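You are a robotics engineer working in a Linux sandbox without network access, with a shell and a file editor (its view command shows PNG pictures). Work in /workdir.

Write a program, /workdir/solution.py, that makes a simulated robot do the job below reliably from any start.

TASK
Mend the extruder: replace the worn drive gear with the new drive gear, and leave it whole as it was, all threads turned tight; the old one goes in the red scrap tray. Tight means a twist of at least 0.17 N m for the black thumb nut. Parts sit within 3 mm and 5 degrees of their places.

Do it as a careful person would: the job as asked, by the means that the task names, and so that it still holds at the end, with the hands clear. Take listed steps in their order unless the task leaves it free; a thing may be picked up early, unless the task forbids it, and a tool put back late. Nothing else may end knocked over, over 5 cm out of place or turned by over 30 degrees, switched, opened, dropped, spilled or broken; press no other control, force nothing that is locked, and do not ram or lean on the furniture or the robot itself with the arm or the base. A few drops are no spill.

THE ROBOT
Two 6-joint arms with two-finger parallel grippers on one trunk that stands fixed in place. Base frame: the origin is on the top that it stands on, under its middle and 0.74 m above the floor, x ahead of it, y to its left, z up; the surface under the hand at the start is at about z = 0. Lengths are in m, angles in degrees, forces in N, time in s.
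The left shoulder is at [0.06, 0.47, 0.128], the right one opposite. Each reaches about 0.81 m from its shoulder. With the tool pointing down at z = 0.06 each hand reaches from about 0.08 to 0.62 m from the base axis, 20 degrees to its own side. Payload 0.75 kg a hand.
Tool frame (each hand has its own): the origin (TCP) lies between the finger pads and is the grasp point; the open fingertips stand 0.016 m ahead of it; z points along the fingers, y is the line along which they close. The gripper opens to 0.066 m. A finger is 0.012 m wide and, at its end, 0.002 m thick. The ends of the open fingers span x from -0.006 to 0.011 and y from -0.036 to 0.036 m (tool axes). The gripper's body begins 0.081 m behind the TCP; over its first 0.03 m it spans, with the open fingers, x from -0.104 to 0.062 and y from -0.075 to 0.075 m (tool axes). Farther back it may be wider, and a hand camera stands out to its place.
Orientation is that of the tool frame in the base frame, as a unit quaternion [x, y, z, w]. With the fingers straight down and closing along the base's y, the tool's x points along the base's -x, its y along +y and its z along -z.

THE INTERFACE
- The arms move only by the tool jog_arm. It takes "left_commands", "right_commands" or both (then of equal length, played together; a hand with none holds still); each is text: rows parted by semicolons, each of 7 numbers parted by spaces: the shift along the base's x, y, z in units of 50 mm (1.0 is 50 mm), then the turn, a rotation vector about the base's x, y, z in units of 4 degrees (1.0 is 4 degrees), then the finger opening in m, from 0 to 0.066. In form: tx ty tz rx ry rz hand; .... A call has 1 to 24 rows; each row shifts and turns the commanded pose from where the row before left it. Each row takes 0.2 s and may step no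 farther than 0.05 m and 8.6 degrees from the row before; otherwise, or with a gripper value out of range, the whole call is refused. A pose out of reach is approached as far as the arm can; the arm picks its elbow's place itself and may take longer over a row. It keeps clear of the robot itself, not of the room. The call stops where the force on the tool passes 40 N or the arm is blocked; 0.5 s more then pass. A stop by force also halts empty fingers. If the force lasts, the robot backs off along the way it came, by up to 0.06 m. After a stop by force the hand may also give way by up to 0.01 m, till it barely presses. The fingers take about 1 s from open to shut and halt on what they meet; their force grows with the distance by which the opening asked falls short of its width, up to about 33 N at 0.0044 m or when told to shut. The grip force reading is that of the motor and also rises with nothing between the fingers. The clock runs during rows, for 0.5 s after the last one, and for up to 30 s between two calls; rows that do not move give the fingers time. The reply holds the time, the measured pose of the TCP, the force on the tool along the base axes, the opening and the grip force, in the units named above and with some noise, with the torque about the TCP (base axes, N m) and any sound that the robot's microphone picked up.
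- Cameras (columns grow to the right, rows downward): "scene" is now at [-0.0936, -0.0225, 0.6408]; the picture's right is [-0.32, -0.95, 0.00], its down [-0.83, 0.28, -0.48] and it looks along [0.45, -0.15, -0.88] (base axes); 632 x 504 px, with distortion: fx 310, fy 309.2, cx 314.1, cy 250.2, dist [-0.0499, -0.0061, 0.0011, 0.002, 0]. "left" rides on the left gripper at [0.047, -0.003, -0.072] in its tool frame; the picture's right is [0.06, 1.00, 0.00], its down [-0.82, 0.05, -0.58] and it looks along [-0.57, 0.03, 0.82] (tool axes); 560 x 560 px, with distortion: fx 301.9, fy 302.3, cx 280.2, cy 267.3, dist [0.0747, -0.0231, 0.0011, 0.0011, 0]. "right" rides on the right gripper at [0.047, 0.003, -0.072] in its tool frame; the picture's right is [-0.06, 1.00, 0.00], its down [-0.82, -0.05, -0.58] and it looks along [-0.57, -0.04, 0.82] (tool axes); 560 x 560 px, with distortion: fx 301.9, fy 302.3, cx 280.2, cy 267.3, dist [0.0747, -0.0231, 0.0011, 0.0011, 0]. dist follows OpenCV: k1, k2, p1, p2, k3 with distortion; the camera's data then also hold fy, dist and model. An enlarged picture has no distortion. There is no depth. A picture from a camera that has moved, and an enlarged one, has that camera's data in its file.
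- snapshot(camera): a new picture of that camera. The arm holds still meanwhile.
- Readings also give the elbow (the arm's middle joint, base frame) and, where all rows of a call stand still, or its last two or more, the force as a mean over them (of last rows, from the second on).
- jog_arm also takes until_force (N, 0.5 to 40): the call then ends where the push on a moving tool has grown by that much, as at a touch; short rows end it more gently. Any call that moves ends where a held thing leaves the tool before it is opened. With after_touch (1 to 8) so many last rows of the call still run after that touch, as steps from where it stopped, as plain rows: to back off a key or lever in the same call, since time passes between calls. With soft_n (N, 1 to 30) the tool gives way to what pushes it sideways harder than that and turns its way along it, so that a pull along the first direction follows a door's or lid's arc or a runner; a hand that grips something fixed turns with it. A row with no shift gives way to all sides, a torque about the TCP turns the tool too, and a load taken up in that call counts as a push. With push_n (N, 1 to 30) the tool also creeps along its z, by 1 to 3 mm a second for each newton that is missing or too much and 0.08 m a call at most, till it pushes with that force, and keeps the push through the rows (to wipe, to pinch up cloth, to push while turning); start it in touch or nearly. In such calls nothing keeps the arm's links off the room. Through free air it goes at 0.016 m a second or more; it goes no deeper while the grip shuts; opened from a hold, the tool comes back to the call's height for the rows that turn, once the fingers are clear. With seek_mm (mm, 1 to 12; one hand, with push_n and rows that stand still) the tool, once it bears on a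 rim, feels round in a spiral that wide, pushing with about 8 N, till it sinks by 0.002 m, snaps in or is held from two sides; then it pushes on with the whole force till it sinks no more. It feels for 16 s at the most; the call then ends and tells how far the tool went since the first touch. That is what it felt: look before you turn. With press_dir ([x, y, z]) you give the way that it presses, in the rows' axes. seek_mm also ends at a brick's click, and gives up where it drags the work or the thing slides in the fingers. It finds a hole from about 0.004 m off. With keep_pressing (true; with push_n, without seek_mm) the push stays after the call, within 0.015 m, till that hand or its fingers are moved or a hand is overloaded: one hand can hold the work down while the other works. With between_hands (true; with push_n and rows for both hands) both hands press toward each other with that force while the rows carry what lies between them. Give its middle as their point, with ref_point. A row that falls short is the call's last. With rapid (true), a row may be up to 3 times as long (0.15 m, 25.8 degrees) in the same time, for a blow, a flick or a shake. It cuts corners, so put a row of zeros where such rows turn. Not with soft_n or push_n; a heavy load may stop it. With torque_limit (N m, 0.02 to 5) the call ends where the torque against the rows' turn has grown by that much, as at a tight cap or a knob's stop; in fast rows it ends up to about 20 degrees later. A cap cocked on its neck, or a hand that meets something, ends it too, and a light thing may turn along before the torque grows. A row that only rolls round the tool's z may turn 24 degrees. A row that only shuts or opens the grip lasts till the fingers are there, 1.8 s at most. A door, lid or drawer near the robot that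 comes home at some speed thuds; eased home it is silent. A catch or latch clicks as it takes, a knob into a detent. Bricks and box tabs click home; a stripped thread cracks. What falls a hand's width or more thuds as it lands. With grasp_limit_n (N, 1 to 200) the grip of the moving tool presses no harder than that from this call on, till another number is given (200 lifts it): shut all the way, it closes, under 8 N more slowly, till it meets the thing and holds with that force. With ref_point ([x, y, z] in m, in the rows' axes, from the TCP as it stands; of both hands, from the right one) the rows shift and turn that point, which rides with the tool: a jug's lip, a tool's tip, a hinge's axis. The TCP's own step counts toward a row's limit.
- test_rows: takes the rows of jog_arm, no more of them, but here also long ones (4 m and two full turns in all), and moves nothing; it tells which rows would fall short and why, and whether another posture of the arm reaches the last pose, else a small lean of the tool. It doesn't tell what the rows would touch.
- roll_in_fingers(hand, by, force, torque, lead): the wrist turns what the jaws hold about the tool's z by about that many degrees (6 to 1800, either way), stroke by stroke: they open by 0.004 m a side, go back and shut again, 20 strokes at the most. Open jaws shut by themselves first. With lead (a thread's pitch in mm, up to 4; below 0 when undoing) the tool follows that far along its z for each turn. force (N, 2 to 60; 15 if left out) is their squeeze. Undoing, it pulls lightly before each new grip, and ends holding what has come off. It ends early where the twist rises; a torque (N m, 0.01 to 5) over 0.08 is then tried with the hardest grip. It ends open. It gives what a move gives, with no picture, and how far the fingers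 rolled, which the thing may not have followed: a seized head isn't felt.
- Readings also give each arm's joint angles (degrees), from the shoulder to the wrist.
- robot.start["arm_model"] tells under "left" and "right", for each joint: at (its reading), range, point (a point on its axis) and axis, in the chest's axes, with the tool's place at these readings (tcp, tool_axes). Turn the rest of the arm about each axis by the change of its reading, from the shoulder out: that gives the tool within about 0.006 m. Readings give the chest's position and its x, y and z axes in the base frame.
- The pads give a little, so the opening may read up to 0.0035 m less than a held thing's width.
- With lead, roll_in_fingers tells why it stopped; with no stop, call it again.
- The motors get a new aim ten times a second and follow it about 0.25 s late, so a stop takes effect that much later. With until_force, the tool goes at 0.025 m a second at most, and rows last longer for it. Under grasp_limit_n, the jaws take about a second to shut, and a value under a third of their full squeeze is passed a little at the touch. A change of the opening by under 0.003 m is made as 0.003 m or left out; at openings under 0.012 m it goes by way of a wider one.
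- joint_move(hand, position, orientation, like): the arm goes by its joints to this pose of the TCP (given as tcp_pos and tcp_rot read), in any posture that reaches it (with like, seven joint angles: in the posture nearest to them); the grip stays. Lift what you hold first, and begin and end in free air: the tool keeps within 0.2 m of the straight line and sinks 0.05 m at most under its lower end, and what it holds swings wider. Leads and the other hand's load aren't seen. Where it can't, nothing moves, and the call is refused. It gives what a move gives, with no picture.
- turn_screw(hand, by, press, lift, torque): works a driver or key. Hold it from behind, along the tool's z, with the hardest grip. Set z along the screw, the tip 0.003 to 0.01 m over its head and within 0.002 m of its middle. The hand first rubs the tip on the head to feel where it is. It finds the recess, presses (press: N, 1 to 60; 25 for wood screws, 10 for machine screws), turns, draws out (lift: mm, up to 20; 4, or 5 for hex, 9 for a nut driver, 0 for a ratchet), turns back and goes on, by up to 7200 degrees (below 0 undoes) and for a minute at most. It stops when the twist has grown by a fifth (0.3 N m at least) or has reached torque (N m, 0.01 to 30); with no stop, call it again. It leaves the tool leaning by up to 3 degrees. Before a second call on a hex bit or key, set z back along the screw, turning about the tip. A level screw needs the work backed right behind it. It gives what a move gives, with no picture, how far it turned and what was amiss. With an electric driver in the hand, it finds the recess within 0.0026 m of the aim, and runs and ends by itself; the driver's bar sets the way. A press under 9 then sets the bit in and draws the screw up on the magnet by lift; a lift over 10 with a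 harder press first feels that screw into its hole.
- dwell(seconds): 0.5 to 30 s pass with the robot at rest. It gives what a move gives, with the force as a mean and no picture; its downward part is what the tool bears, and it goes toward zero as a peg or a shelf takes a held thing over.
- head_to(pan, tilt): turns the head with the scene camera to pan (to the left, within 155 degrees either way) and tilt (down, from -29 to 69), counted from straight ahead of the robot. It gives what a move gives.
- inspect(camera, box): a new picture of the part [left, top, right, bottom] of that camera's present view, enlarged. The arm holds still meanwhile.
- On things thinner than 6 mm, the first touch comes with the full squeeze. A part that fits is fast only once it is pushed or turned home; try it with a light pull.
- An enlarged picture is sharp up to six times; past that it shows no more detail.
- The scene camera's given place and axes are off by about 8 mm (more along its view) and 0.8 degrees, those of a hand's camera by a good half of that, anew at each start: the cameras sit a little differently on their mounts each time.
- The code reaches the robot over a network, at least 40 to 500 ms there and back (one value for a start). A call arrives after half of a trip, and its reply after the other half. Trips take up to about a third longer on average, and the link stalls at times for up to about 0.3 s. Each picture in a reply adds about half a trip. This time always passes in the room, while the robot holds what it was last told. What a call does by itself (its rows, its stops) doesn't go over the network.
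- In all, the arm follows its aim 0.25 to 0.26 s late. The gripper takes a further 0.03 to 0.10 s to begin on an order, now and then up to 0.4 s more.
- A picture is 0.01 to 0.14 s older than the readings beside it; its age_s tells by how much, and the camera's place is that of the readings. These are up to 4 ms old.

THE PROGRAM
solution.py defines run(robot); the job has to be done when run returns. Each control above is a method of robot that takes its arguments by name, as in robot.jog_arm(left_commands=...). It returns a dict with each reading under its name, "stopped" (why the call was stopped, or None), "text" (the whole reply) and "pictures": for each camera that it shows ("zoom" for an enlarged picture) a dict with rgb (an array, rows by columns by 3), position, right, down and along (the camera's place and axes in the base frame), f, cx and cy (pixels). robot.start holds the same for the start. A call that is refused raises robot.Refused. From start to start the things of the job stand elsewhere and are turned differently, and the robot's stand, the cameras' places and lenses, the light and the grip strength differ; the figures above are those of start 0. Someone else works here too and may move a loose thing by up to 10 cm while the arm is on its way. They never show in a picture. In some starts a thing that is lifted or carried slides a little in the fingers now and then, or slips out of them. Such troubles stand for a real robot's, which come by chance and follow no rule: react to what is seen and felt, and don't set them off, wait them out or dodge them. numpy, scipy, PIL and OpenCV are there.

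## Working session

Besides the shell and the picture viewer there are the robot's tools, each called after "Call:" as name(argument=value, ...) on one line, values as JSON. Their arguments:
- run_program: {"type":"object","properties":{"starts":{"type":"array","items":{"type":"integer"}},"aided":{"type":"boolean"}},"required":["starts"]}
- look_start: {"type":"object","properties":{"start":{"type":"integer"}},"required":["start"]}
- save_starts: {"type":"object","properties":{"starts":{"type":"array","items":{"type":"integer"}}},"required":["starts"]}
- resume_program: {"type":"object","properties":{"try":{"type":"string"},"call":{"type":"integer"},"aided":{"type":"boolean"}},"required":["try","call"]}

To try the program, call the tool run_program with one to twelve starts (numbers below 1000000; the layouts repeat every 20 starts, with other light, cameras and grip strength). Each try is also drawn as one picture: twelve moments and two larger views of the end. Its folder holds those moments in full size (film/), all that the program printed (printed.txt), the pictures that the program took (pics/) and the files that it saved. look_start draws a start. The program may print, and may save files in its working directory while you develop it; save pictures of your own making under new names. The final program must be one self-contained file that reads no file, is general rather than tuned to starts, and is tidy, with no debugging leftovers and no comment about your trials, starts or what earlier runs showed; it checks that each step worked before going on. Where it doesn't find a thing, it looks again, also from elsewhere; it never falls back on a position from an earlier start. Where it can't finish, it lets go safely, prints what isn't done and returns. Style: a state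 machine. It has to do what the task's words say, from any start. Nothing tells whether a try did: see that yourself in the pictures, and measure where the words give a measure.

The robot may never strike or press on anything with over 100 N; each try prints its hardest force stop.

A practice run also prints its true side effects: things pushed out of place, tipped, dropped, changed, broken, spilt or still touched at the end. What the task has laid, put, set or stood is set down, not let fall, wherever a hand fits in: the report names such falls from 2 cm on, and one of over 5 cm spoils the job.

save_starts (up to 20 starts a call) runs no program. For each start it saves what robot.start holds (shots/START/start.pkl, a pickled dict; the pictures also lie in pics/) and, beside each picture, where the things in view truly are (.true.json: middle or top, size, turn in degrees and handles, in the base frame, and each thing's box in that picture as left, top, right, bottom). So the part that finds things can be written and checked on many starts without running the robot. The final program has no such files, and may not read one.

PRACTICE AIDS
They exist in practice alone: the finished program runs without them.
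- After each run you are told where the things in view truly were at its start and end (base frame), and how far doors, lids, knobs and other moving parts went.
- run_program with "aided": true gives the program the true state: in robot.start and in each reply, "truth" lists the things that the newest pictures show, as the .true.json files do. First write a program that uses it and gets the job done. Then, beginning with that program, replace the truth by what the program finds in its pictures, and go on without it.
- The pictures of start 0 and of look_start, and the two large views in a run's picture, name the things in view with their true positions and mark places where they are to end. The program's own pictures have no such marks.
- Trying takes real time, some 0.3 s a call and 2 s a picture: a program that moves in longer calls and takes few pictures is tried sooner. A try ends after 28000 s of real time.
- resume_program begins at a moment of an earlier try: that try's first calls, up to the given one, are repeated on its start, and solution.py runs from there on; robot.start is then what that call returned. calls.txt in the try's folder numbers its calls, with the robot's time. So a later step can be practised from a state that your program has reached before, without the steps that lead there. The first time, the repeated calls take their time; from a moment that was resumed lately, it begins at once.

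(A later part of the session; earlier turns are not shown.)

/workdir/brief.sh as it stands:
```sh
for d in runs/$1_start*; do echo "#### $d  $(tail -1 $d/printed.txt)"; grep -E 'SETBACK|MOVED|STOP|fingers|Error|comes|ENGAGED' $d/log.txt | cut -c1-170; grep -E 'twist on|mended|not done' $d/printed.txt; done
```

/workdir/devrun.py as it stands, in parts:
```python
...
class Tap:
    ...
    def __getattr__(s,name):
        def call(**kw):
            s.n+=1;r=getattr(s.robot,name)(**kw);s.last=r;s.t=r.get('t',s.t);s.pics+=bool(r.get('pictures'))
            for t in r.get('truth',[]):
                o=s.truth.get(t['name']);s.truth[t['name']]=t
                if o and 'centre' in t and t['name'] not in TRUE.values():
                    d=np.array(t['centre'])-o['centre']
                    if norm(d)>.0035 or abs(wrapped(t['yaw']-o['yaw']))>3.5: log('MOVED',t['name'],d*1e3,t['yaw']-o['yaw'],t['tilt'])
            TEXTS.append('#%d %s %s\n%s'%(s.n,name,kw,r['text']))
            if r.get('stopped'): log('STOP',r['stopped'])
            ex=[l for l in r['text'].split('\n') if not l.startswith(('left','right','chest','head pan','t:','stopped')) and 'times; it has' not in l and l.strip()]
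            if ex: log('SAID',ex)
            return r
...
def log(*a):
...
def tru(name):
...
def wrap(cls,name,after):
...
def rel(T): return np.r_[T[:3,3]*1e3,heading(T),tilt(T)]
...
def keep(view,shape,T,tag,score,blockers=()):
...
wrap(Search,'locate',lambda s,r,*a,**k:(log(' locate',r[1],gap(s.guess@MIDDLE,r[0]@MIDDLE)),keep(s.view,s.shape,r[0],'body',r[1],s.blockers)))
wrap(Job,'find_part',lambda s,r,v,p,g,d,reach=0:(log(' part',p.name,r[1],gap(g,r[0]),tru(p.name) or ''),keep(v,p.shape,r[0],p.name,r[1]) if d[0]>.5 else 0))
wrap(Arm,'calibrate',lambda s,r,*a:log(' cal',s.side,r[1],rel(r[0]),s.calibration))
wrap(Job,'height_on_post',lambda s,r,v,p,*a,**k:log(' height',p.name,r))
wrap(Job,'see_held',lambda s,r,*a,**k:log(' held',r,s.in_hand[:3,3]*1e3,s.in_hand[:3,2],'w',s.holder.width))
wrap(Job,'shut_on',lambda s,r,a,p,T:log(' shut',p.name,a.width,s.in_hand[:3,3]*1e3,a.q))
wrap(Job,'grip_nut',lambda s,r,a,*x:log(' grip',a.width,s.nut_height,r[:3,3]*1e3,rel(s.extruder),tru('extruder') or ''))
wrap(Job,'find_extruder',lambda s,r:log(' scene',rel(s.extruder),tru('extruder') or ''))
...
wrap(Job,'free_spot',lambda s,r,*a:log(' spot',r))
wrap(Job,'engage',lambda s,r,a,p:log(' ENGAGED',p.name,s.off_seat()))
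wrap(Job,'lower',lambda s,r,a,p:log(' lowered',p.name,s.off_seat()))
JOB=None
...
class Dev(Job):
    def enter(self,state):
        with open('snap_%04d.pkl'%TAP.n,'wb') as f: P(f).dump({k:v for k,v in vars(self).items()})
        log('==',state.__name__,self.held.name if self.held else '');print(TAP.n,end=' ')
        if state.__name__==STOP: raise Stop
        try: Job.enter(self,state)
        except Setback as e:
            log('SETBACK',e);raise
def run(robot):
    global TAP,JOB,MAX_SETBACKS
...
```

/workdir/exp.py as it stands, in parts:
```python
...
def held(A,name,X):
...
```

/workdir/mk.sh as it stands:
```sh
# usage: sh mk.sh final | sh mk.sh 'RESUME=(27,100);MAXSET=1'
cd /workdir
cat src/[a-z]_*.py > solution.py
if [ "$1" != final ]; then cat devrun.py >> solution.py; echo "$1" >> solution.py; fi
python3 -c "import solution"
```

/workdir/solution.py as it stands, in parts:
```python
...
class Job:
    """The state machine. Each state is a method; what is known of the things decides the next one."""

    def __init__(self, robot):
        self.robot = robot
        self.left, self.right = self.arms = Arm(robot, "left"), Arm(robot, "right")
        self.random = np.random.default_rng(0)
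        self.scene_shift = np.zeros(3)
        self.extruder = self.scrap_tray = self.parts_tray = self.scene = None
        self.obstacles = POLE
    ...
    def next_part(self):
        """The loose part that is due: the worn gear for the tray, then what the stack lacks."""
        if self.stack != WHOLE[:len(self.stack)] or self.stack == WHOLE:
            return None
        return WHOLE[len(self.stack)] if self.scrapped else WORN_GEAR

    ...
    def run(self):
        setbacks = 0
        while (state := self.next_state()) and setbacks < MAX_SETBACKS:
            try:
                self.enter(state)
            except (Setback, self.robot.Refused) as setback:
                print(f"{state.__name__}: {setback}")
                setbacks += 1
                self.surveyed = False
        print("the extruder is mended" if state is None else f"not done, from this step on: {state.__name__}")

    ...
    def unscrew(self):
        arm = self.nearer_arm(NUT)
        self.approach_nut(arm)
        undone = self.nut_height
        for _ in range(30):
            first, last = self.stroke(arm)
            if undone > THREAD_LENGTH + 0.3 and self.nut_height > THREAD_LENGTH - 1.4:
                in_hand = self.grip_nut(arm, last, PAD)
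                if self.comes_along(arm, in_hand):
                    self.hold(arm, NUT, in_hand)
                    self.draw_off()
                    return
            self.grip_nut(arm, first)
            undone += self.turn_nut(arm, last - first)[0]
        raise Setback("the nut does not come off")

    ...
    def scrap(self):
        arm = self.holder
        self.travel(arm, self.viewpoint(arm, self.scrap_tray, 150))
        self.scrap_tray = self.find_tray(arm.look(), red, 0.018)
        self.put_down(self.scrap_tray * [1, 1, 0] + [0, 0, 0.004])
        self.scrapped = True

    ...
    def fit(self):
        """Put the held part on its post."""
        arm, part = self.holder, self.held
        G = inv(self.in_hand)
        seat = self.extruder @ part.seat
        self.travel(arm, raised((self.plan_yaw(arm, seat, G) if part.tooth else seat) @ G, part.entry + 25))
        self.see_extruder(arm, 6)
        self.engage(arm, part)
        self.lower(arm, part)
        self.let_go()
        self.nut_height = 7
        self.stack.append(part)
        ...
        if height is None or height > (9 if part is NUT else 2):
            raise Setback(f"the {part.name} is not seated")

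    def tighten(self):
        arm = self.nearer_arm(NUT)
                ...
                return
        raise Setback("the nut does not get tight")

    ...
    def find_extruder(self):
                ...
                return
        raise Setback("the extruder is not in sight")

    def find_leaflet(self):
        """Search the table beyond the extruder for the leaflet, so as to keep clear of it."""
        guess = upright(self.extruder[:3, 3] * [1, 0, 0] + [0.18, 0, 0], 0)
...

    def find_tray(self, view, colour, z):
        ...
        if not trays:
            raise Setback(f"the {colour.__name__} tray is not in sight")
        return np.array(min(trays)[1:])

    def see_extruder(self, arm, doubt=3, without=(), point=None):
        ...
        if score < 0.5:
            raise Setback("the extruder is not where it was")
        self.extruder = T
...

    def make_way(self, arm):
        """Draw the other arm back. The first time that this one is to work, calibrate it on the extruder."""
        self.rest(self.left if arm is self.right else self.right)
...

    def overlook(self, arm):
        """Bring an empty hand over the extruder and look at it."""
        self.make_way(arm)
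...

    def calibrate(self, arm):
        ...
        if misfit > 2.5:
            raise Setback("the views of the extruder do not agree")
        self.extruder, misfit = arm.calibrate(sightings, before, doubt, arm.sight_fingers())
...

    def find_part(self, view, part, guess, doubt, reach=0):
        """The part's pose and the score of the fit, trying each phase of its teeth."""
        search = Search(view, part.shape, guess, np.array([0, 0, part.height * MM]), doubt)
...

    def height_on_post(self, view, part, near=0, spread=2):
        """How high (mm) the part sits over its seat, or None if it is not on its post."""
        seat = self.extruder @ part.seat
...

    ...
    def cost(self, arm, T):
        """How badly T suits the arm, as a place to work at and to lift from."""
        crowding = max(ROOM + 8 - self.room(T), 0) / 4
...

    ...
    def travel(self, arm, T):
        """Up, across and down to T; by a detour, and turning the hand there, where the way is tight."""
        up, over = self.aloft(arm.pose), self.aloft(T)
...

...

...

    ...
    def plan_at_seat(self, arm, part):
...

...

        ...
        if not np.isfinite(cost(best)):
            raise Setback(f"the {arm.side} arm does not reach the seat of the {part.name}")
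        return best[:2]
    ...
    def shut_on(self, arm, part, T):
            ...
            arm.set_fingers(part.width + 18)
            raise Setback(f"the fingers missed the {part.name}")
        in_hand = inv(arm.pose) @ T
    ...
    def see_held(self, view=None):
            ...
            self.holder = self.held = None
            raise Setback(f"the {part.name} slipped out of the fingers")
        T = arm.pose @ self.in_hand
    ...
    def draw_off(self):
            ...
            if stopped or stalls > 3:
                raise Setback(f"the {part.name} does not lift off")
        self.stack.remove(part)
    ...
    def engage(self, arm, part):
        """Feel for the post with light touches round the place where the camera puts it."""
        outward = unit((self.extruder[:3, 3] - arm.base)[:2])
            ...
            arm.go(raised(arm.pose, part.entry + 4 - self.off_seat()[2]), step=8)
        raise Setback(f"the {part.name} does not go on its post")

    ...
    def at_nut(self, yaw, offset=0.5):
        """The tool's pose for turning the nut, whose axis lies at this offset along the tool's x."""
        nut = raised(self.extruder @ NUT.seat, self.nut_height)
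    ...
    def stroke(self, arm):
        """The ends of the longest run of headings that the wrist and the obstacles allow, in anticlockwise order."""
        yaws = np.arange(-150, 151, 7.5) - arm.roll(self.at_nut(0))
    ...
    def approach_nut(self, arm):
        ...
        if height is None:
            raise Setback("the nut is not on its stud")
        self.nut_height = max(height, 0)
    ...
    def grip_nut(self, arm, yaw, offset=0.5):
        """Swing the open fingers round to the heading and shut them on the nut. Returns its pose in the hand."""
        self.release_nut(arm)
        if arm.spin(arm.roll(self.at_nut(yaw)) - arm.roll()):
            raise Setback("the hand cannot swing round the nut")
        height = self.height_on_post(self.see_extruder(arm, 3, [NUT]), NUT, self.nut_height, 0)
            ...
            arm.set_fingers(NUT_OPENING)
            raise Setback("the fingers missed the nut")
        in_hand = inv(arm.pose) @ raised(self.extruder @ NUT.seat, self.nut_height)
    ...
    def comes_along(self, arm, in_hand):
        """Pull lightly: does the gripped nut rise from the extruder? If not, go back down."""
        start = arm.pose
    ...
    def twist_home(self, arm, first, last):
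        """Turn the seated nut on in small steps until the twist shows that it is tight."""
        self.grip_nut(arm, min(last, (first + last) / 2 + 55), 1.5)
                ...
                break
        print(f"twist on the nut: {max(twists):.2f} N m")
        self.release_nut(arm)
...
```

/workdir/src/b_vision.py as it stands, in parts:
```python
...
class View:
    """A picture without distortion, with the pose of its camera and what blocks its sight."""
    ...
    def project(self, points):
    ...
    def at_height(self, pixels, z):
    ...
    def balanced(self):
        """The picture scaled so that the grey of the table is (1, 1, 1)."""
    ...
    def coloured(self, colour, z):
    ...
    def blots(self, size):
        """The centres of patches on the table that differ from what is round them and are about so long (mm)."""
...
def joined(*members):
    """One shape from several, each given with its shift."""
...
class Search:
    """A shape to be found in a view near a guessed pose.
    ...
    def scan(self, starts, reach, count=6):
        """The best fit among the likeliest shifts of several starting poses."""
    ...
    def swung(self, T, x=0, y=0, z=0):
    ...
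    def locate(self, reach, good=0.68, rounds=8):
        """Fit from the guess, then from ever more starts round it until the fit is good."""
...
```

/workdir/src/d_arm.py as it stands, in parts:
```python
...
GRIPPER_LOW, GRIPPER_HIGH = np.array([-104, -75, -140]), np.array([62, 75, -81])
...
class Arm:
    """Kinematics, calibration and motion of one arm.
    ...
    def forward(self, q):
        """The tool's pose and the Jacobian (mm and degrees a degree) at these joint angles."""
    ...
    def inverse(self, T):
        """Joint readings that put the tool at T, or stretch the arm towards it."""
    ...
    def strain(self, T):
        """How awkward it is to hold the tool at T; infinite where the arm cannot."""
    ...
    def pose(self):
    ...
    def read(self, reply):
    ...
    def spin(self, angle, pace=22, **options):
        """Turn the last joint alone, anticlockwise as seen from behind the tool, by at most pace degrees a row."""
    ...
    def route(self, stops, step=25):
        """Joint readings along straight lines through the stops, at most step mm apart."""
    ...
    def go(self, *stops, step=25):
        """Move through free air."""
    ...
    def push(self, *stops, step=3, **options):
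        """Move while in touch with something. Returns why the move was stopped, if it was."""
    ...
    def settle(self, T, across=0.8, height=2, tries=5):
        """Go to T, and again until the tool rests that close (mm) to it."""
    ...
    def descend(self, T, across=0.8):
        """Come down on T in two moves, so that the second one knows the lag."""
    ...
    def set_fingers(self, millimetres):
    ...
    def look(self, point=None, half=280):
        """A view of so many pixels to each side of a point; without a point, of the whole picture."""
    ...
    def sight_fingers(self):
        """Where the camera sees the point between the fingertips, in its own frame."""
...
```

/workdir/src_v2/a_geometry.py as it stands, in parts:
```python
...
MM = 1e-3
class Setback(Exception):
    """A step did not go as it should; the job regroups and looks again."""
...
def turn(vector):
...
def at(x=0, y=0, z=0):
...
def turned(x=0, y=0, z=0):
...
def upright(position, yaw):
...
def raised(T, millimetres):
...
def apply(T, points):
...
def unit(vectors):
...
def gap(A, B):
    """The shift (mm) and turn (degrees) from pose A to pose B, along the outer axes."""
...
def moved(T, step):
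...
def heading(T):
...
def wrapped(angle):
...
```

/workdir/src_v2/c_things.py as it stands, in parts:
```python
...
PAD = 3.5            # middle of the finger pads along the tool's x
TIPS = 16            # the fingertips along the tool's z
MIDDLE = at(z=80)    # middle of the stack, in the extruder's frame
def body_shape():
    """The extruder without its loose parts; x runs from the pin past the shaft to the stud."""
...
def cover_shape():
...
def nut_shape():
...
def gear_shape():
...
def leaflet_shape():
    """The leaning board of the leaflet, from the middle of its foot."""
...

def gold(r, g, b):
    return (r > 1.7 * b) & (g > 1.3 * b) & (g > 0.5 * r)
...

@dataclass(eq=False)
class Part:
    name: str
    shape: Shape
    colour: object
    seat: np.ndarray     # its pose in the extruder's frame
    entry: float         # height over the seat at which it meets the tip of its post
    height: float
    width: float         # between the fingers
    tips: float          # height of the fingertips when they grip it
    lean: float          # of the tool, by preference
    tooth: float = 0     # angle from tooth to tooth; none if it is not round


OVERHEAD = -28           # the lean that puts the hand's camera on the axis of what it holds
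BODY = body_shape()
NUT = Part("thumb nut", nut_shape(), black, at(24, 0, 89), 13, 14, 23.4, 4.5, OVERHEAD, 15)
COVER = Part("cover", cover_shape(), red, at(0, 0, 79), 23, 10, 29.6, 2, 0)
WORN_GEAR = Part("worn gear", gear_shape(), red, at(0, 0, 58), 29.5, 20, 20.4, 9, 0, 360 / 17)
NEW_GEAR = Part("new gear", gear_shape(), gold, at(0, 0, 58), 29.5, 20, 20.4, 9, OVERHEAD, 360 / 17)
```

```bash
cd /workdir && python3 - <<'E'
p='src/c_things.py';s=open(p).read()
old=s[s.index("def gold("):]
new='''@dataclass(eq=False)
class Part:
    name: str
    shape: Shape
    seat: np.ndarray     # its pose in the extruder's frame
    entry: float         # height over the seat at which it meets the tip of its post
    height: float
    length: float
    width: float         # between the fingers
    tips: float          # height of the fingertips when they grip it
    lean: float = 0      # of the tool that fits it, by preference
    tooth: float = 0     # angle from tooth to tooth; none if it is not round
    hole: float = 0      # the hole that meets its post first, along its x


OVERHEAD = -28           # the lean that puts the hand's camera on the axis of what it holds
BODY = body_shape()
NUT = Part("thumb nut", nut_shape(), at(24, 0, 89), 13, 14, 25, 23.4, 4.5, OVERHEAD, 15)
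COVER = Part("cover", cover_shape(), at(0, 0, 79), 23, 10, 68, 29.6, 2, hole=24)
WORN_GEAR = Part("worn gear", gear_shape(), at(0, 0, 58), 29.5, 20, 22, 20.4, 9, 0, 360 / 17)
NEW_GEAR = Part("new gear", gear_shape(), at(0, 0, 58), 29.5, 20, 22, 20.4, 9, OVERHEAD, 360 / 17)


'''
s=s.replace(old,new)
open(p,'w').write(s)
E
cat > src/e_job.py <<'E'
# ------------------------------------------------------------------ the job

WHOLE = [NEW_GEAR, COVER, NUT]
TRAVEL = 145         # height of the tool between places
POLE = np.array([[0, 0, z] for z in np.arange(0, 0.6, 0.02)])
BOARD = np.array([[0.14 * u, y, 0.265 * u] for u in np.linspace(0, 1, 11) for y in np.linspace(-0.21, 0.21, 15)])
CORE = np.array([[x, 0, z] for x in (-0.02, 0, 0.02) for z in (0.045, 0.076)])
ROOM = 32            # from the gripper to the leaflet, the axis of the head's pole and the extruder's core
TIGHT = 0.37         # twist reading (N m) to turn the nut to; it includes the wrist's friction
THREAD_PITCH, THREAD_LENGTH = 1.0, 6.2
NUT_OPENING = 36
MAX_SETBACKS, MAX_STEPS = 16, 150


def grasps(part, along, wish):
    """Poses of the tool in the part's frame, each with a penalty for leaning otherwise than wished."""
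    for lean in (wish, *range(-50, 51, 10)):
        height = part.tips + 4 * np.cos(np.radians(lean)) + 4 * abs(np.sin(np.radians(lean)))
        for half in (0,) if part.tooth else (0, 180):
            yield at(along, 0, height) @ turned(z=half) @ turned(y=180 - lean) @ at(-PAD, 0, 4 - TIPS), abs(lean - wish) / 6


def in_reach(position):
    return -0.2 < position[0] < 0.55 and abs(position[1]) < 0.5


def apart(a, b):
    """The level distance (mm) between two points."""
    return norm(a[:2] - b[:2]) / MM


class Job:
    """The state machine. Each state is a method; what is known of the things decides the next one."""

    def __init__(self, robot):
        self.robot = robot
        self.left, self.right = self.arms = Arm(robot, "left"), Arm(robot, "right")
        self.random = np.random.default_rng(0)
        self.scene, self.scene_shift, self.obstacles = None, np.zeros(3), POLE
        self.extruder = self.scrap_tray = self.parts_tray = None
        self.stack = [WORN_GEAR, COVER, NUT]     # what is on the extruder, from below
        self.rise = 0                            # height of the top one over its seat
        self.places = {}                         # poses of the parts that lie about
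        self.lost = {}                           # last known poses of the parts that are missing
        self.holder = self.held = self.in_hand = None
        self.setbacks = 0
        self.upset = self.ready = self.surveyed = self.scrapped = self.tight = self.checked = False

    # ---- the machine

    def next_part(self):
        """The loose part that is due: the worn gear for the tray, then what the stack lacks."""
        if self.stack != WHOLE[:len(self.stack)] or self.stack == WHOLE or self.rise > 2:
            return None
        return WHOLE[len(self.stack)] if self.scrapped else WORN_GEAR

    def next_state(self):
        if self.upset:
            return self.regroup
        if not self.surveyed:
            return self.survey
        if self.held is WORN_GEAR:
            return self.scrap
        if self.held:
            return self.fit if self.ready else self.park
        if self.lost:
            return self.search
        if self.next_part():
            return self.pick_up
        if self.stack != WHOLE:
            return self.unscrew if self.stack[-1] is NUT else self.take_off
        if not self.tight:
            return self.tighten
        return None if self.checked else self.check

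    def run(self):
        for _ in range(MAX_STEPS):
            state = self.next_state()
            if state is None:
                print("the extruder is mended")
                return
            self.enter(state)
            if self.setbacks >= MAX_SETBACKS:
                break
        self.give_up()

    def enter(self, state):
        print(state.__name__)
        try:
            state()
        except (Setback, self.robot.Refused) as setback:
            print(f"  {setback}")
            self.setbacks += 1
            self.upset = True

    def give_up(self):
        self.enter(self.regroup)
        if self.held:
            self.enter(self.park)
        self.enter(self.withdraw)
        undone = [f"the {part.name} is not fitted" for part in WHOLE if part not in self.stack or WORN_GEAR in self.stack]
        undone += ["the worn gear is not in the scrap tray"] * (not self.scrapped)
        undone += ["the nut is not tight"] * (not self.tight)
        print("not done:", ", ".join(undone) or "the last check")

    # ---- states

    def withdraw(self):
        for arm in self.arms:
            self.rest(arm)

    def survey(self):
        """Draw the arms back and find the things with the scene camera; after a setback, from another angle."""
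        self.withdraw()
        pan, nod = self.random.uniform(-1, 1, 2) * min(self.setbacks, 3) * [5, 2]
        self.robot.head_to(pan=pan, tilt=62 + nod)
        self.scene = self.scene_view()
        self.find_extruder()
        self.find_leaflet()
        self.scrap_tray, self.parts_tray = self.find_tray(self.scene, red, 0.018), self.find_tray(self.scene, blue, 0.008)
        if WORN_GEAR in self.stack:
            self.places[NEW_GEAR] = upright(self.parts_tray * [1, 1, 0] + [0, 0, 0.006], 0)
        self.surveyed = True

    def unscrew(self):
        arm = self.nearer_arm(NUT)
        self.approach_nut(arm)
        undone = self.rise
        for _ in range(30):
            first, last = self.stroke(arm)
            if undone > THREAD_LENGTH + 0.3 and self.rise > THREAD_LENGTH - 1.4:
                in_hand = self.grip_nut(arm, last, PAD)
                if self.comes_along(arm, in_hand):
                    self.hold(arm, NUT, in_hand)
                    self.draw_off()
                    return
            self.grip_nut(arm, first)
            undone += self.turn_nut(arm, last - first, press=0)[0]
        raise Setback("the nut does not come off")

    def take_off(self):
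        part = self.stack[-1]
        arm = self.right if part is WORN_GEAR else self.nearer_arm(part)
        self.overlook(arm)
        seat = self.extruder @ raised(part.seat, self.rise)
        options = [(*self.best_turn(arm, part, seat, G, True), penalty) for G, penalty in grasps(part, 0.4 * part.hole, 0)]
        cost, goal, _ = min(options, key=lambda option: option[0] + option[2])
        if not np.isfinite(cost):
            raise Setback(f"the {arm.side} arm does not reach the {part.name}")
        goal = inv(self.extruder) @ goal
        arm.opening = (part.width + 18) * MM
        self.travel(arm, raised(self.extruder @ goal, 45))
        self.see_extruder(arm)
        arm.descend(self.extruder @ goal)
        self.shut_on(arm, part, self.extruder @ raised(part.seat, self.rise))
        self.draw_off()

    def park(self):
        self.put_down(self.free_spot())

    def scrap(self):
        arm = self.holder
        self.see_scrap_tray(arm)
        self.put_down(self.scrap_tray * [1, 1, 0] + [0, 0, 0.004])
        self.see_scrap_tray(arm)

    def pick_up(self):
        """Take up the part that is due. If it has moved, note where it is now and begin anew."""
        part = self.next_part()
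        arm, goal = self.plan_pick(part)
        self.make_way(arm)
        arm.opening = (part.width + 18) * MM
        self.travel(arm, raised(goal, 45))
        goal = self.see_part(arm, part, goal, 35)
        if goal is not None:
            arm.descend(goal, 0.9)
            goal = self.see_part(arm, part, goal, 0)
        if goal is not None:
            arm.settle(goal, 0.9)
            self.shut_on(arm, part, self.places[part])
            arm.go(raised(arm.pose, 20), step=8)
            self.see_held()
            self.ready = True

    def fit(self):
        """Put the held part on its post, after a look past it at the extruder."""
        arm, part, G = self.holder, self.held, inv(self.in_hand)
        cost, goal = self.best_turn(arm, part, self.extruder @ part.seat, G, True)
        if not np.isfinite(cost):
            raise Setback(f"the {arm.side} arm does not reach the seat of the {part.name}")
        asides = [at(*self.extruder[:2, 1] * side, part.entry + 25) @ goal for side in (-40, 40)]
        self.travel(arm, min(asides, key=lambda T: self.cost(arm, T)))
        self.see_extruder(arm, 8)
        self.engage()
        self.lower()
        self.leave_on_post()

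    def tighten(self):
        arm = self.nearer_arm(NUT)
        self.approach_nut(arm)
        for _ in range(30):
            first, last = self.stroke(arm)
            self.grip_nut(arm, last)
            resisted = self.turn_nut(arm, first - last, 4.5, pace=22 if self.rise > 2 else 8, torque_limit=0.15)[1]
            if resisted and self.rise > 3:       # the thread has not started straight
                self.grip_nut(arm, first)
                self.turn_nut(arm, last - first, press=0)
            elif resisted and self.twist_home(arm, first, last):
                self.tight = True
                return
        raise Setback("the nut does not get tight")

    def check(self):
        view = self.overlook(self.nearer_arm(NUT))
        for part in (COVER, NUT):
            height = self.height_on_post(view, part)
            if height is None or height > 2:
                raise Setback(f"the {part.name} is not seated")
        self.withdraw()
        self.checked = True

    def regroup(self):
        """After a setback: leave a part that is on a post there, and free the fingers of the nut."""
        self.upset = self.ready = self.surveyed = False
        for arm in self.arms:
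            if arm is not self.holder:
                self.release_nut(arm)
        if self.held:
            self.holder.push(self.holder.pose)
            miss = self.off_seat()
            if self.holder.width < self.held.width - 6:
                self.lose(self.held, self.holder.pose @ self.in_hand)
            elif norm(miss[:2]) < 5 and miss[2] < self.held.entry - 2:
                self.lower()
                self.leave_on_post()

    def search(self):
        """Find a missing part: on its post, round where it last was, or wherever the scene camera shows a thing of its size."""
        part, last = next(iter(self.lost.items()))
        here = last[:3, 3] * [1, 1, 0]
        if apart(here, self.extruder[:3, 3]) < 80 and self.found_on_post(part):
            return
        seen = sorted(self.strangers(self.scene, part), key=lambda spot: apart(spot, here))
        ring = [here + 0.12 * turn([0, 0, yaw])[0] for yaw in self.random.uniform(0, 90) + np.arange(0, 360, 90)]
        for spot in (here, *seen[:3], *ring):
            arm = min(self.arms, key=lambda arm: norm(spot - arm.base))
            T = self.viewpoint(arm, spot, 150)
            if self.cost(arm, T) > 15:
                continue
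            self.make_way(arm)
            self.travel(arm, T)
            for centre in sorted(self.strangers(arm.look(), part), key=lambda centre: apart(centre, spot))[:4]:
                guess = upright(centre * [1, 1, 0], heading(last))
                T, score = self.find_part(arm.look(centre, 47 if part.tooth else 100), part, guess, (10, 10, 4, 1, 1, 45), 15)
                if score > 0.5:
                    self.note(part, T @ turned(z=180 * (abs(wrapped(heading(T) - heading(last))) > 90)))
                    return
        raise Setback(f"the {part.name} is not to be found")

    # ---- what is where

    def note(self, part, T):
        self.places[part] = T
        self.lost.pop(part, None)
        if part is WORN_GEAR:
            self.scrapped = apart(T[:3, 3], self.scrap_tray) < 45

    def hold(self, arm, part, in_hand):
        self.holder, self.held, self.in_hand = arm, part, in_hand
        self.ready = False
        self.places.pop(part, None)
        if part in self.stack:
            self.stack.remove(part)
            self.rise = 0

    def lose(self, part, T):
        print(f"  the {part.name} is missing")
        self.lost[part] = T
        self.places.pop(part, None)
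        if part is self.held:
            self.holder.opening = (part.width + 18) * MM
            self.holder = self.held = None

    # ---- finding things

    def scene_view(self, box=None):
        reply = self.robot.inspect(camera="scene", box=box) if box else self.robot.snapshot(camera="scene")
        view = View(reply["pictures"]["zoom" if box else "scene"])
        view.pose[:3, 3] += self.scene_shift
        return view

    def assembly(self, without=()):
        return joined((BODY, at()), *[(part.shape, raised(part.seat, self.rise * (part is self.stack[-1])))
                                      for part in self.stack if part not in without])

    def find_extruder(self):
        known = self.extruder
        patches = [centre for centre, sides in self.scene.coloured(red, 0.075) if in_reach(centre) and 20 < sides[0] < 105]
        for centre in sorted(patches, key=lambda centre: centre[0] if known is None else apart(centre, known[:3, 3])):
            x, y = np.clip(self.scene.project(centre), [75, 60], self.scene.size - [75, 60]).astype(int).tolist()
            search = Search(self.scene_view([x - 75, y - 60, x + 75, y + 60]), self.assembly(),
                            upright(centre * [1, 1, 0], 0), MIDDLE[:3, 3], (30, 30, 10, 1, 1, 300))
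            yaws = heading(known) + np.arange(-80, 81, 5) if self.calibrated else range(0, 360, 5)
            T, score = search.scan([search.swung(search.guess, z=yaw) for yaw in yaws], 45, 10)
            if score > 0.48:
                T = upright(self.scene.at_height(self.scene.project(T[:3, 3]), 0), heading(T))
                if not self.calibrated or norm(gap(known, T) / [15, 15, 15, 6, 6, 6]) > 1:
                    self.extruder = T
                return
        if not self.lost:        # a missing part may be what hides it
            raise Setback("the extruder is not in sight")

    def find_leaflet(self):
        """Search the table beyond the extruder for the leaflet, so as to keep clear of it."""
        guess = upright(self.extruder[:3, 3] * [1, 0, 0] + [0.18, 0, 0], 0)
        search = Search(self.scene, leaflet_shape(), guess, np.zeros(3), (150, 150, 6, 1, 1, 20))
        starts = [guess @ at(x, y) @ turned(z=yaw) for x in range(-120, 121, 60) for y in range(-200, 201, 100)
                  for yaw in range(-24, 25, 4)]
        T, score = search.scan(starts, 60, 10)
        if score > 0.45:
            self.obstacles = np.r_[POLE, apply(T, BOARD)]

    def find_tray(self, view, colour, z):
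        trays = [(abs(sides - 112).sum(), *centre) for centre, sides in view.coloured(colour, z)
                 if in_reach(centre) and 85 < sides[1] and sides[0] < 145 and apart(centre, self.extruder[:3, 3]) > 80]
        if not trays:
            raise Setback(f"the {colour.__name__} tray is not in sight")
        return np.array(min(trays)[1:])

    def see_scrap_tray(self, arm):
        """Look at the red tray from above until it is seen in the same place twice."""
        for _ in range(4):
            self.travel(arm, self.viewpoint(arm, self.scrap_tray, 120))
            before, self.scrap_tray = self.scrap_tray, self.find_tray(arm.look(), red, 0.018)
            if apart(before, self.scrap_tray) < 10:
                break
        if WORN_GEAR in self.places:
            self.note(WORN_GEAR, self.places[WORN_GEAR])

    def strangers(self, view, part):
        """Where the view shows things of the part's size that are not accounted for."""
        known = [T[:3, 3] for T in self.places.values()]
        return [centre for centre in view.blots(part.length)
                if in_reach(centre) and all(apart(centre, other) > 20 for other in known)
                and norm(self.obstacles - centre, axis=1).min() > 0.03]

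    def see_extruder(self, arm, doubt=3, without=(), point=None):
        """Look at the extruder from where the hand is, and note its pose. Parts to do without only hide it."""
        view = arm.look(apply(self.extruder, MIDDLE[:3, 3]) if point is None else point, 150)
        blockers = [(part.shape, self.extruder @ raised(part.seat, self.rise)) for part in without]
        if self.holder is arm:
            blockers.append((self.held.shape, arm.pose @ self.in_hand))
        swing = min(doubt / 2, 1 + doubt / 6)
        search = Search(view, self.assembly(without), self.extruder, MIDDLE[:3, 3],
                        (doubt, doubt, doubt, swing, swing, 1.5 * swing), blockers)
        T, score = search.locate(12 + 2 * doubt, rounds=8 if doubt > 1 else 0)
        if score < 0.5:
            raise Setback("the extruder is not where it was")
        self.extruder = T
        return view

    @property
    def calibrated(self):
        return any(arm.calibrated for arm in self.arms)

    def make_way(self, arm):
        """Draw the other arm back. The first time that this one is to work, calibrate it on the extruder."""
        self.rest(self.left if arm is self.right else self.right)
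        if not arm.calibrated:
            self.calibrate(arm)

    def overlook(self, arm, without=()):
        """Bring an empty hand over the extruder and look at it."""
        self.make_way(arm)
        self.travel(arm, self.viewpoint(arm, apply(self.extruder, [0, 0, 0.09]), 55))
        return self.see_extruder(arm, 8, without or [NUT] * (NUT in self.stack))

    def calibrate(self, arm):
        before, sightings, doubt = self.extruder, [], 5 if self.calibrated else 10
        arm.opening, arm.calibration = 0.04, np.zeros(12)
        for distance, roll, lean in ((90, 0, 0), (60, 120, 20), (55, 0, 25), (60, -120, 5)):
            self.travel(arm, self.viewpoint(arm, apply(self.extruder, [0, 0, 0.09]), distance, roll, lean))
            view = self.see_extruder(arm, (20, 10, 8, 8)[len(sightings)])
            sightings.append((arm.q, inv(view.pose) @ self.extruder))
            self.extruder, misfit = arm.calibrate(sightings, before, doubt)
        shift = (self.extruder - before)[:3, 3]
        if misfit > 2.5 or (norm(shift) > 0.025 and not self.setbacks):
            raise Setback("the views of the extruder do not agree")
        self.extruder, misfit = arm.calibrate(sightings, before, doubt, arm.sight_fingers())
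        if misfit > 2.5:
            self.extruder, _ = arm.calibrate(sightings, before, doubt)
        if not self.calibrated:
            self.scene_shift, self.scrap_tray, self.parts_tray = shift, self.scrap_tray + shift, self.parts_tray + shift
            self.scene.pose[:3, 3] += shift
            self.places = {part: pose(position=shift) @ T for part, T in self.places.items()}
            self.find_leaflet()
        arm.calibrated = True

    def find_part(self, view, part, guess, doubt, reach=0):
        """The part's pose and the score of the fit, trying each phase of its teeth."""
        search = Search(view, part.shape, guess, np.array([0, 0, part.height * MM]), doubt)
        starts = [search.swung(guess, z=part.tooth * k / 4) for k in ((-2, -1, 0, 1) if part.tooth else (0,))]
        best = max((search.fit(T, (7, 5, 3.5, 2.5, 2, 1.5, 1.5)) for T in starts), key=lambda found: found[1])
        if reach and best[1] < 0.7:
            if not part.tooth:
                starts = [search.swung(guess, z=yaw) for yaw in np.arange(-2 * doubt[5], 2 * doubt[5] + 1, 4)]
            best = max(best, search.scan(starts, reach, 8), key=lambda found: found[1])
        return best

    def see_part(self, arm, part, goal, reach):
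        """Look at a part that lies about. Returns the goal for the tool, corrected; none if the part has moved."""
        before = self.places[part]
        doubt = (12, 12, 2, 1, 1, 8) if reach else (2, 2, 1.5, 0.7, 0.7, 8)
        T, score = self.find_part(arm.look(before[:3, 3], 100 if part.tooth and not reach else 150), part, before, doubt, reach)
        if score < 0.45:
            self.lose(part, before)
            return None
        T = T @ turned(z=heading(inv(T) @ before)) if part.tooth else T
        self.note(part, T)
        return T @ inv(before) @ goal if apart(T[:3, 3], before[:3, 3]) < 8 else None

    def height_on_post(self, view, part, near=0, spread=2):
        """How high (mm) the part sits over its seat, or None if it is not on its post."""
        seat = self.extruder @ part.seat
        fits = [self.find_part(view, part, raised(seat, z), (0.3, 0.3, 3, 0.5, 0.5, 8 if part.tooth else 0.5))
                for z in np.arange(max(near - spread, 0), near + spread + 0.1, 2)]
        T, score = max(fits, key=lambda found: found[1])
        miss = (inv(seat) @ T)[:3, 3] / MM
        return max(miss[2], 0) if score > 0.42 and norm(miss[:2]) < 2 else None

    def found_on_post(self, part):
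        """Look whether the part sits on its post, and if so add it to the stack."""
        view = self.overlook(self.nearer_arm(part), [part])
        height = self.height_on_post(view, part, part.entry / 2, part.entry / 2)
        if height is not None:
            self.stack.append(part)
            self.rise = height
            self.lost.pop(part)
        return height is not None

    # ---- moving about

    def nearer_arm(self, part):
        return min(self.arms, key=lambda arm: norm((self.extruder @ part.seat)[:3, 3] - arm.base))

    def room(self, T):
        """The distance (mm) from the gripper's body at T to the nearest obstacle or the table."""
        points = self.obstacles if self.extruder is None else np.r_[self.obstacles, apply(self.extruder, CORE)]
        local = apply(inv(T), points) / MM
        lowest = T[2, 3] / MM + np.minimum(T[2, :3] * GRIPPER_LOW, T[2, :3] * GRIPPER_HIGH).sum()
        return min(norm(np.maximum(np.maximum(GRIPPER_LOW - local, local - GRIPPER_HIGH), 0), axis=1).min(), lowest + 8)

    def cost(self, arm, T):
        """How badly T suits the arm, as a place to work at and to lift from."""
        crowding = max(ROOM + 8 - self.room(T), 0) / 4
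        return arm.strain(T) + arm.strain(self.aloft(T)) / 3 + crowding ** 2

    @staticmethod
    def aloft(T):
        return raised(T, max(TRAVEL - T[2, 3] / MM, 0))

    def viewpoint(self, arm, point, distance, roll=0, lean=0):
        """A pose that points the tool at a point from so far (mm), leaning outwards or rolled as much as it needs."""
        x, y, _ = point - arm.base
        outward = upright(point, np.degrees(np.arctan2(y, x)))
        options = [(outward @ turned(y=180 - more) @ turned(z=roll + other) @ at(z=-distance), (more - lean) / 8 + abs(other) / 10)
                   for more in range(lean, 61, 5) for other in (0, -45, 45, -90, 90)]
        return min(options, key=lambda option: self.cost(arm, option[0]) + option[1])[0]

    def travel(self, arm, T):
        """Up, across and down to T; by a detour, and turning the hand there, where the way is tight."""
        up, over = self.aloft(arm.pose), self.aloft(T)
        spot = np.array([0.2, np.copysign(0.15, arm.base[1]), max(up[2, 3], over[2, 3])])
        enough = min(ROOM, self.room(up) - 3, self.room(over) - 3)

        def tightest(stops):
            return min(enough, *(self.room(arm.forward(q + arm.calibration[:6])[0]) for q in arm.route([up, *stops])))

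        across = max([over], [pose(up[:3, :3], spot), pose(over[:3, :3], spot), over], key=tightest)
        if up[2, 3] - arm.pose[2, 3] > 4 * MM:
            arm.go(up, step=15)
        arm.go(*across, T, step=30)

    def rest(self, arm):
        T = pose(turn([0, 180, 0]), [0.28, np.copysign(0.34, arm.base[1]), 0.2])
        if norm(gap(arm.pose, T)[:3]) > 50:
            self.travel(arm, T)

    # ---- handling parts

    def best_turn(self, arm, part, T, G, seated=False):
        """The cost and the tool's pose for the grasp G of the part at T, turned to suit the arm if the part is round.

        At a gear's seat the fingers have to close across the row of posts.
        """
        turns = [(0, 0)]
        if part.tooth:
            G = turned(z=np.degrees(np.arctan2(G[0, 1], G[1, 1]))) @ G
            turns = [(yaw, 0) for yaw in range(0, 360, 15)]
            if seated and part is not NUT:
                turns = [(yaw + half, (yaw / 30) ** 2) for yaw in range(-30, 31, 10) for half in (0, 180)]
        options = [(T @ turned(z=yaw) @ G, penalty) for yaw, penalty in turns]
        return min(((self.cost(arm, P) + penalty + abs(arm.roll(P) - arm.roll()) / 200, P) for P, penalty in options),
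                   key=lambda option: option[0])

    def plan_pick(self, part):
        """The arm and the tool's pose that suit the part best, both where it lies and at its seat."""
        options = []
        for arm in self.arms:
            for G, penalty in grasps(part, 0.9 * part.hole, part.lean):
                cost, goal = self.best_turn(arm, part, self.places[part], G)
                if np.isfinite(cost):
                    later = self.best_turn(arm, part, self.extruder @ part.seat, G, True)[0]
                    options.append((cost + penalty + min(later, 40), arm, goal))
        if not options:
            raise Setback(f"no arm reaches the {part.name}")
        return min(options, key=lambda option: option[0])[1:]

    def shut_on(self, arm, part, T):
        arm.set_fingers(0)
        if abs(arm.width - part.width) > 3:
            arm.set_fingers(part.width + 18)
            raise Setback(f"the fingers missed the {part.name}")
        in_hand = inv(arm.pose) @ T
        in_hand[1, 3] = 0
        self.hold(arm, part, in_hand)

    def let_go(self):
        """Open the fingers and lift them clear. The part counts as missing until it has been seen."""
        arm, part = self.holder, self.held
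        arm.set_fingers(part.width + 14)
        self.lost[part] = arm.pose @ self.in_hand
        self.holder = self.held = None
        arm.go(raised(arm.pose, 25), step=8)

    def see_held(self, view=None):
        """Measure how the part lies in the fingers, where it may have slid or swung."""
        arm, part = self.holder, self.held
        if arm.width < part.width - 6:
            raise Setback(f"the {part.name} slipped out of the fingers")
        guess, pads = arm.pose @ self.in_hand, arm.pose @ at(PAD, 0, TIPS - 4)
        view = view or arm.look(guess[:3, 3], 100 if part.tooth else 190)
        best = guess, 0
        for swing in (0, 8, -8, 16, -16, 26, -26):
            found = self.find_part(view, part, pads @ turned(y=swing) @ inv(pads) @ guess,
                                   (1.5, 1.5, 1.5, 3, 3, 8 if part.tooth else 1), 10)
            best = max(best, found, key=lambda found: found[1])
            if best[1] > (0.55 if part is NUT else 0.65):
                break
        if best[1] > 0.42:
            self.in_hand = inv(arm.pose) @ best[0]
        return best[1]

    def draw_off(self):
        """Lift the held part straight up until it is clear of the posts; the extruder has to stay down."""
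        arm, part = self.holder, self.held
        start, stalls = arm.pose, 0
        while (left := part.entry + 8 - self.off_seat()[2]) > 3:
            height = gap(start, arm.pose)[2]
            stopped = arm.push(raised(start, height + min(left + 3, 10) + 2 * stalls), step=5)
            stalls += gap(start, arm.pose)[2] < height + 2
            if stopped or stalls > 3:
                raise Setback(f"the {part.name} does not lift off")
        self.see_held()
        self.see_extruder(arm, 3)
        if self.extruder[2, 3] > 6 * MM:
            raise Setback(f"the {part.name} takes the extruder along")

    def free_spot(self):
        """A bare place on the table, clear of other things, that the arms reach at ease."""
        taken = [(self.extruder[:3, 3], 0.16), (self.scrap_tray, 0.12), (self.parts_tray, 0.12)]
        taken += [(T[:3, 3], 0.085) for T in self.places.values()]
        tall = self.obstacles[self.obstacles[:, 2] > 0.05]
        around = np.array([[x, y, 0] for x in np.linspace(-0.05, 0.05, 9) for y in np.linspace(-0.05, 0.05, 9)])

        def cost(spot):
            pixels = np.clip(self.scene.project(spot + around), 0, self.scene.size - 1).astype(int)
            colours = self.scene.balanced[pixels[:, 1], pixels[:, 0]]
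            odd = (colours.max(axis=1) > 1.3 * colours.min(axis=1)) | (abs(np.log(colours[:, 1] / np.median(colours[:, 1]))) > 0.4)
            crowding = sum(max(radius - norm((spot - centre)[:2]), 0) for centre, radius in taken)
            free = norm((tall - spot)[:, :2], axis=1).min()
            crowding += max(0.16 - free, 0) + max(0.22 - free, 0) / 10
            reaches = [norm((spot - arm.base)[:2]) for arm in (self.holder, self.nearer_arm(self.held))]
            awkward = max(0.28 - min(reaches), max(reaches) - 0.48, 0)
            return 20 * odd.mean() + 100 * crowding + 30 * awkward + norm(spot - self.extruder[:3, 3])

        return min((np.array([x, y, 0]) for x in np.arange(0.04, 0.42, 0.02) for y in np.arange(-0.36, 0.37, 0.02)), key=cost)

    def put_down(self, spot):
        """Stand the held part on the spot, and see that it stays there."""
        arm, part = self.holder, self.held
        yaws = (0,) if part.tooth else range(0, 360, 15)
        goal = min((self.best_turn(arm, part, upright(spot, yaw), inv(self.in_hand)) for yaw in yaws), key=lambda option: option[0])[1]
        self.travel(arm, raised(goal, 22))
        self.see_held()
        goal = upright(spot, heading(arm.pose @ self.in_hand)) @ inv(self.in_hand)
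        arm.go(raised(goal, 6), step=8)
        for _ in range(8):
            height = gap(goal, arm.pose)[2]
            stopped = arm.push(raised(goal, height - 2.5))
            if stopped or (height < 4 and height - gap(goal, arm.pose)[2] < 1):
                break
        self.let_go()
        self.note(part, self.lost[part])
        self.see_part(arm, part, goal, 10)

    def over_seat(self, height, shift=(0, 0), swivel=0):
        """The tool's pose that holds the part so high over its seat, shifted (mm) or turned about its post."""
        part = self.held
        seat = self.extruder @ part.seat
        if part.tooth:
            swivel = heading(inv(seat) @ self.holder.pose @ self.in_hand)
        return at(*shift, height) @ seat @ at(part.hole) @ turned(z=swivel) @ at(-part.hole) @ inv(self.in_hand)

    def off_seat(self):
        """The shift (mm) and turn of the held part's hole from its seat."""
        hole = self.in_hand @ at(self.held.hole)
        return gap(self.over_seat(0) @ hole, self.holder.pose @ hole)

    def engage(self):
        """Feel for the post with light touches round the place where the camera puts it."""
        arm, part = self.holder, self.held
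        outward = unit((self.extruder[:3, 3] - arm.base)[:2])
        for touch in range(16):
            if touch % 4 == 0:
                arm.go(self.over_seat(part.entry + 14), self.over_seat(part.entry + 6), step=8)
                view = self.see_extruder(arm, 0.8, point=(arm.pose @ self.in_hand)[:3, 3])
                self.see_held(view if part.tooth else None)
            spread = min(0.12 * touch, 1.0)
            shift = self.random.normal(size=2) * spread
            arm.settle(self.over_seat(part.entry + 2.5, shift), 0.35, 2, 5)
            stalls = 0
            while stalls < 3 and (height := min(self.off_seat()[2], part.entry + 1)) > part.entry - 4.2:
                rubs = [0] if stalls == 0 else np.array([1, -1, 0]) * (0.5 * stalls + 0.5 * spread)
                stopped = arm.push(*[self.over_seat(height - 4, shift + rub * outward) for rub in rubs], step=1.5)
                stalls += 3 if stopped else height - self.off_seat()[2] < 0.8
            self.see_held()
            if self.off_seat()[2] < part.entry - 3.2:
                return
            arm.go(raised(arm.pose, part.entry + 5 - self.off_seat()[2]), step=8)
        raise Setback(f"the {part.name} does not go on its post")

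    def lower(self):
        """Slide the engaged part down as far as it goes, wiggling it where it catches."""
        arm, part = self.holder, self.held
        floor = 7 if part is NUT else 0
        shift, stalls = np.clip(self.off_seat()[:2], -1, 1) / 2, 0
        for _ in range(40):
            height = self.off_seat()[2]
            if height < floor + min(1.8 * stalls, 3.6) or stalls > (3 if part.tooth else 12) or arm.width < part.width - 6:
                return
            if stalls % 4 == 2:
                self.see_held()
            wiggle = self.random.normal(size=(2, 3)) * min(0.4 * stalls, 1.5)
            arm.push(*[self.over_seat(max(height - 5, floor - 2.5), shift + w[:2] / 2, w[2]) for w in wiggle], step=2.5)
            stalls = stalls + 1 if height - self.off_seat()[2] < 0.8 else 0

    def leave_on_post(self):
        part = self.held
        self.let_go()
        if not self.found_on_post(part):
            raise Setback(f"the {part.name} is not on its post")

    # ---- turning the nut

    def at_nut(self, yaw, offset=0.5):
        """The tool's pose for turning the nut, whose axis lies at this offset along the tool's x."""
        nut = raised(self.extruder @ NUT.seat, self.rise)
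        return nut @ turned(z=yaw - heading(nut)) @ at(z=NUT.tips + 1 + TIPS) @ turned(y=180) @ at(-offset)

    def stroke(self, arm):
        """The ends of the longest run of headings that the wrist and the obstacles allow, in anticlockwise order."""
        yaws = np.arange(-150, 151, 7.5) - arm.roll(self.at_nut(0))
        rooms = np.array([self.room(self.at_nut(yaw)) for yaw in yaws])
        clear = rooms >= min(ROOM, np.percentile(rooms, 65))
        runs = np.split(np.arange(len(yaws)), np.flatnonzero(np.diff(clear)) + 1)
        return yaws[max((run for run in runs if clear[run[0]]), key=len)[[0, -1]]]

    def approach_nut(self, arm):
        self.rise = self.height_on_post(self.overlook(arm), NUT, 4, 4)
        if self.rise is None:
            self.rise = 0
            raise Setback("the nut is not on its stud")
        arm.opening = NUT_OPENING * MM
        self.travel(arm, raised(self.at_nut(np.mean(self.stroke(arm))), 28))
        self.see_extruder(arm, 3, [NUT])
        arm.descend(self.at_nut(np.mean(self.stroke(arm))), 2)

    @staticmethod
    def release_nut(arm):
        if not arm.opening:
            arm.push(arm.pose, hold=1)
            arm.set_fingers(NUT_OPENING)

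    def grip_nut(self, arm, yaw, offset=0.5):
        """Swing the open fingers round to the heading and shut them on the nut. Returns its pose in the hand."""
        self.release_nut(arm)
        if (low := gap(arm.pose, self.at_nut(yaw))[2]) > 2.5:
            arm.go(raised(arm.pose, low))
        if arm.spin(arm.roll(self.at_nut(yaw)) - arm.roll()):
            raise Setback("the hand cannot swing round the nut")
        height = self.height_on_post(self.see_extruder(arm, 3, [NUT]), NUT, self.rise, 0)
        self.rise = self.rise if height is None else height
        arm.settle(self.at_nut(yaw, offset))
        arm.set_fingers(0)
        if abs(arm.width - NUT.width) > 3:
            raise Setback("the fingers missed the nut")
        in_hand = inv(arm.pose) @ raised(self.extruder @ NUT.seat, self.rise)
        in_hand[1, 3] = 0
        return in_hand

    def turn_nut(self, arm, angle, press, **options):
        """Bear down by press (mm) and turn the gripped nut anticlockwise. Returns how far it should have risen, and any stop."""
        arm.push(raised(arm.pose, -press), hold=1)
        roll = arm.roll()
        stopped = arm.spin(angle, **options)
        rise = (arm.roll() - roll) / 360 * THREAD_PITCH
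        self.rise = max(self.rise + rise, 0)
        return rise, stopped

    def comes_along(self, arm, in_hand):
        """Pull lightly: does the gripped nut rise from the extruder? If not, go back down."""
        start = arm.pose
        if not arm.push(raised(start, 7)) and arm.width > NUT.width - 3:
            self.see_extruder(arm, 3, [NUT])
            if gap(self.extruder @ NUT.seat, arm.pose @ in_hand)[2] > self.rise + 2.2:
                return True
        arm.push(start)
        return False

    def twist_home(self, arm, first, last):
        """Turn the seated nut on in small steps until the twist shows that it is tight."""
        self.grip_nut(arm, min(last, (first + last) / 2 + 55), 1.5)
        twists, tight = [0], False
        for _ in np.arange(4, min(last - first, 110), 4):
            if arm.spin(-4, hold=1):
                break
            twists.append(arm.twist)
            steady = np.convolve(twists, [0.5, 0.5], "valid")
            tight = steady.max() > 0.28
            if steady[-1] > TIGHT or (tight and steady.argmax() < len(steady) - 3):
                break
        print(f"  twist on the nut: {max(twists):.2f} N m")
        self.release_nut(arm)
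        return tight


def run(robot):
    Job(robot).run()
E
python3 - <<'E'
p='/workdir/devrun.py';s=open(p).read()
s=s.replace("a.width,s.nut_height,","a.width,s.rise,")
s=s.replace("wrap(Job,'engage',lambda s,r,a,p:log(' ENGAGED',p.name,s.off_seat()))","wrap(Job,'engage',lambda s,r:log(' ENGAGED',s.held.name,s.off_seat()))")
s=s.replace("wrap(Job,'lower',lambda s,r,a,p:log(' lowered',p.name,s.off_seat()))","""wrap(Job,'lower',lambda s,r:log(' lowered',s.held.name,s.off_seat()))
wrap(Job,'lose',lambda s,r,p,T:log('LOST',p.name,rel(T),tru(p.name) or ''))
wrap(Job,'strangers',lambda s,r,v,p:(log(' strangers',np.array(r)*1e3,tru(p.name) or ''),cv2.imwrite('v%04d_wide.jpg'%TAP.n,v.rgb[...,::-1])))
wrap(Job,'find_tray',lambda s,r,v,c,z:log(' tray',c.__name__,r*1e3,tru('red scrap tray' if c is red else 'blue parts tray') or ''))
wrap(Job,'plan_pick',lambda s,r,p:log(' plan',r[0].side,r[1][:3,3]*1e3,r[1][:3,2],r[0].inverse(r[1])))""")
s=s.replace("""        try: Job.enter(self,state)
        except Setback as e:
            log('SETBACK',e);raise
""","""        def logged():
            try: state()
            except (Setback,self.robot.Refused) as e:
                log('SETBACK',e);raise
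        logged.__name__=state.__name__
        Job.enter(self,logged)
""")
s=s.replace("log('MOVED',t['name'],d*1e3,t['yaw']-o['yaw'],t['tilt'])","log('MOVED',t['name'],d*1e3,t['yaw']-o['yaw'],t['tilt'],'hands',np.array(r['left_tcp_pos']),np.array(r['right_tcp_pos']))")
s=s.replace("keep(v,p.shape,r[0],p.name,r[1]) if d[0]>.5 else 0))","keep(v,p.shape,r[0],p.name,r[1])) if d[0]>.5 else 0)")
s=s.replace("wrap(Job,'height_on_post',lambda s,r,v,p,*a,**k:log(' height',p.name,r))","wrap(Job,'height_on_post',lambda s,r,v,p,*a,**k:log(' height',p.name,r,tru(p.name) or ''))")
open(p,'w').write(s)
E
grep -n "find_part" devrun.py; sed -i "s/SETBACK|MOVED/SETBACK|LOST|MOVED/; s/|fingers|Error|comes|ENGAGED/|Error/" brief.sh; sh mk.sh 'MAXSET=4'
```

```text
57:wrap(Job,'find_part',lambda s,r,v,p,g,d,reach=0:(log(' part',p.name,r[1],gap(g,r[0]),tru(p.name) or ''),keep(v,p.shape,r[0],p.name,r[1])) if d[0]>.5 else 0)
```

```bash
cd /workdir && python3 - <<'E'
p='src/e_job.py';s=open(p).read()
s=s.replace("self.viewpoint(arm, self.scrap_tray, 120)","self.viewpoint(arm, self.scrap_tray, 150)")
s=s.replace("        start, stalls = arm.pose, 0\n","        start, standing, stalls = arm.pose, self.extruder, 0\n")
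s=s.replace('''        if self.extruder[2, 3] > 6 * MM:
''','''        if gap(standing, self.extruder)[2] > 6:
            arm.push(start, step=5)
            self.extruder = standing
''')
open(p,'w').write(s)
E
sh mk.sh 'MAXSET=4'
```

```text
(no output)
```

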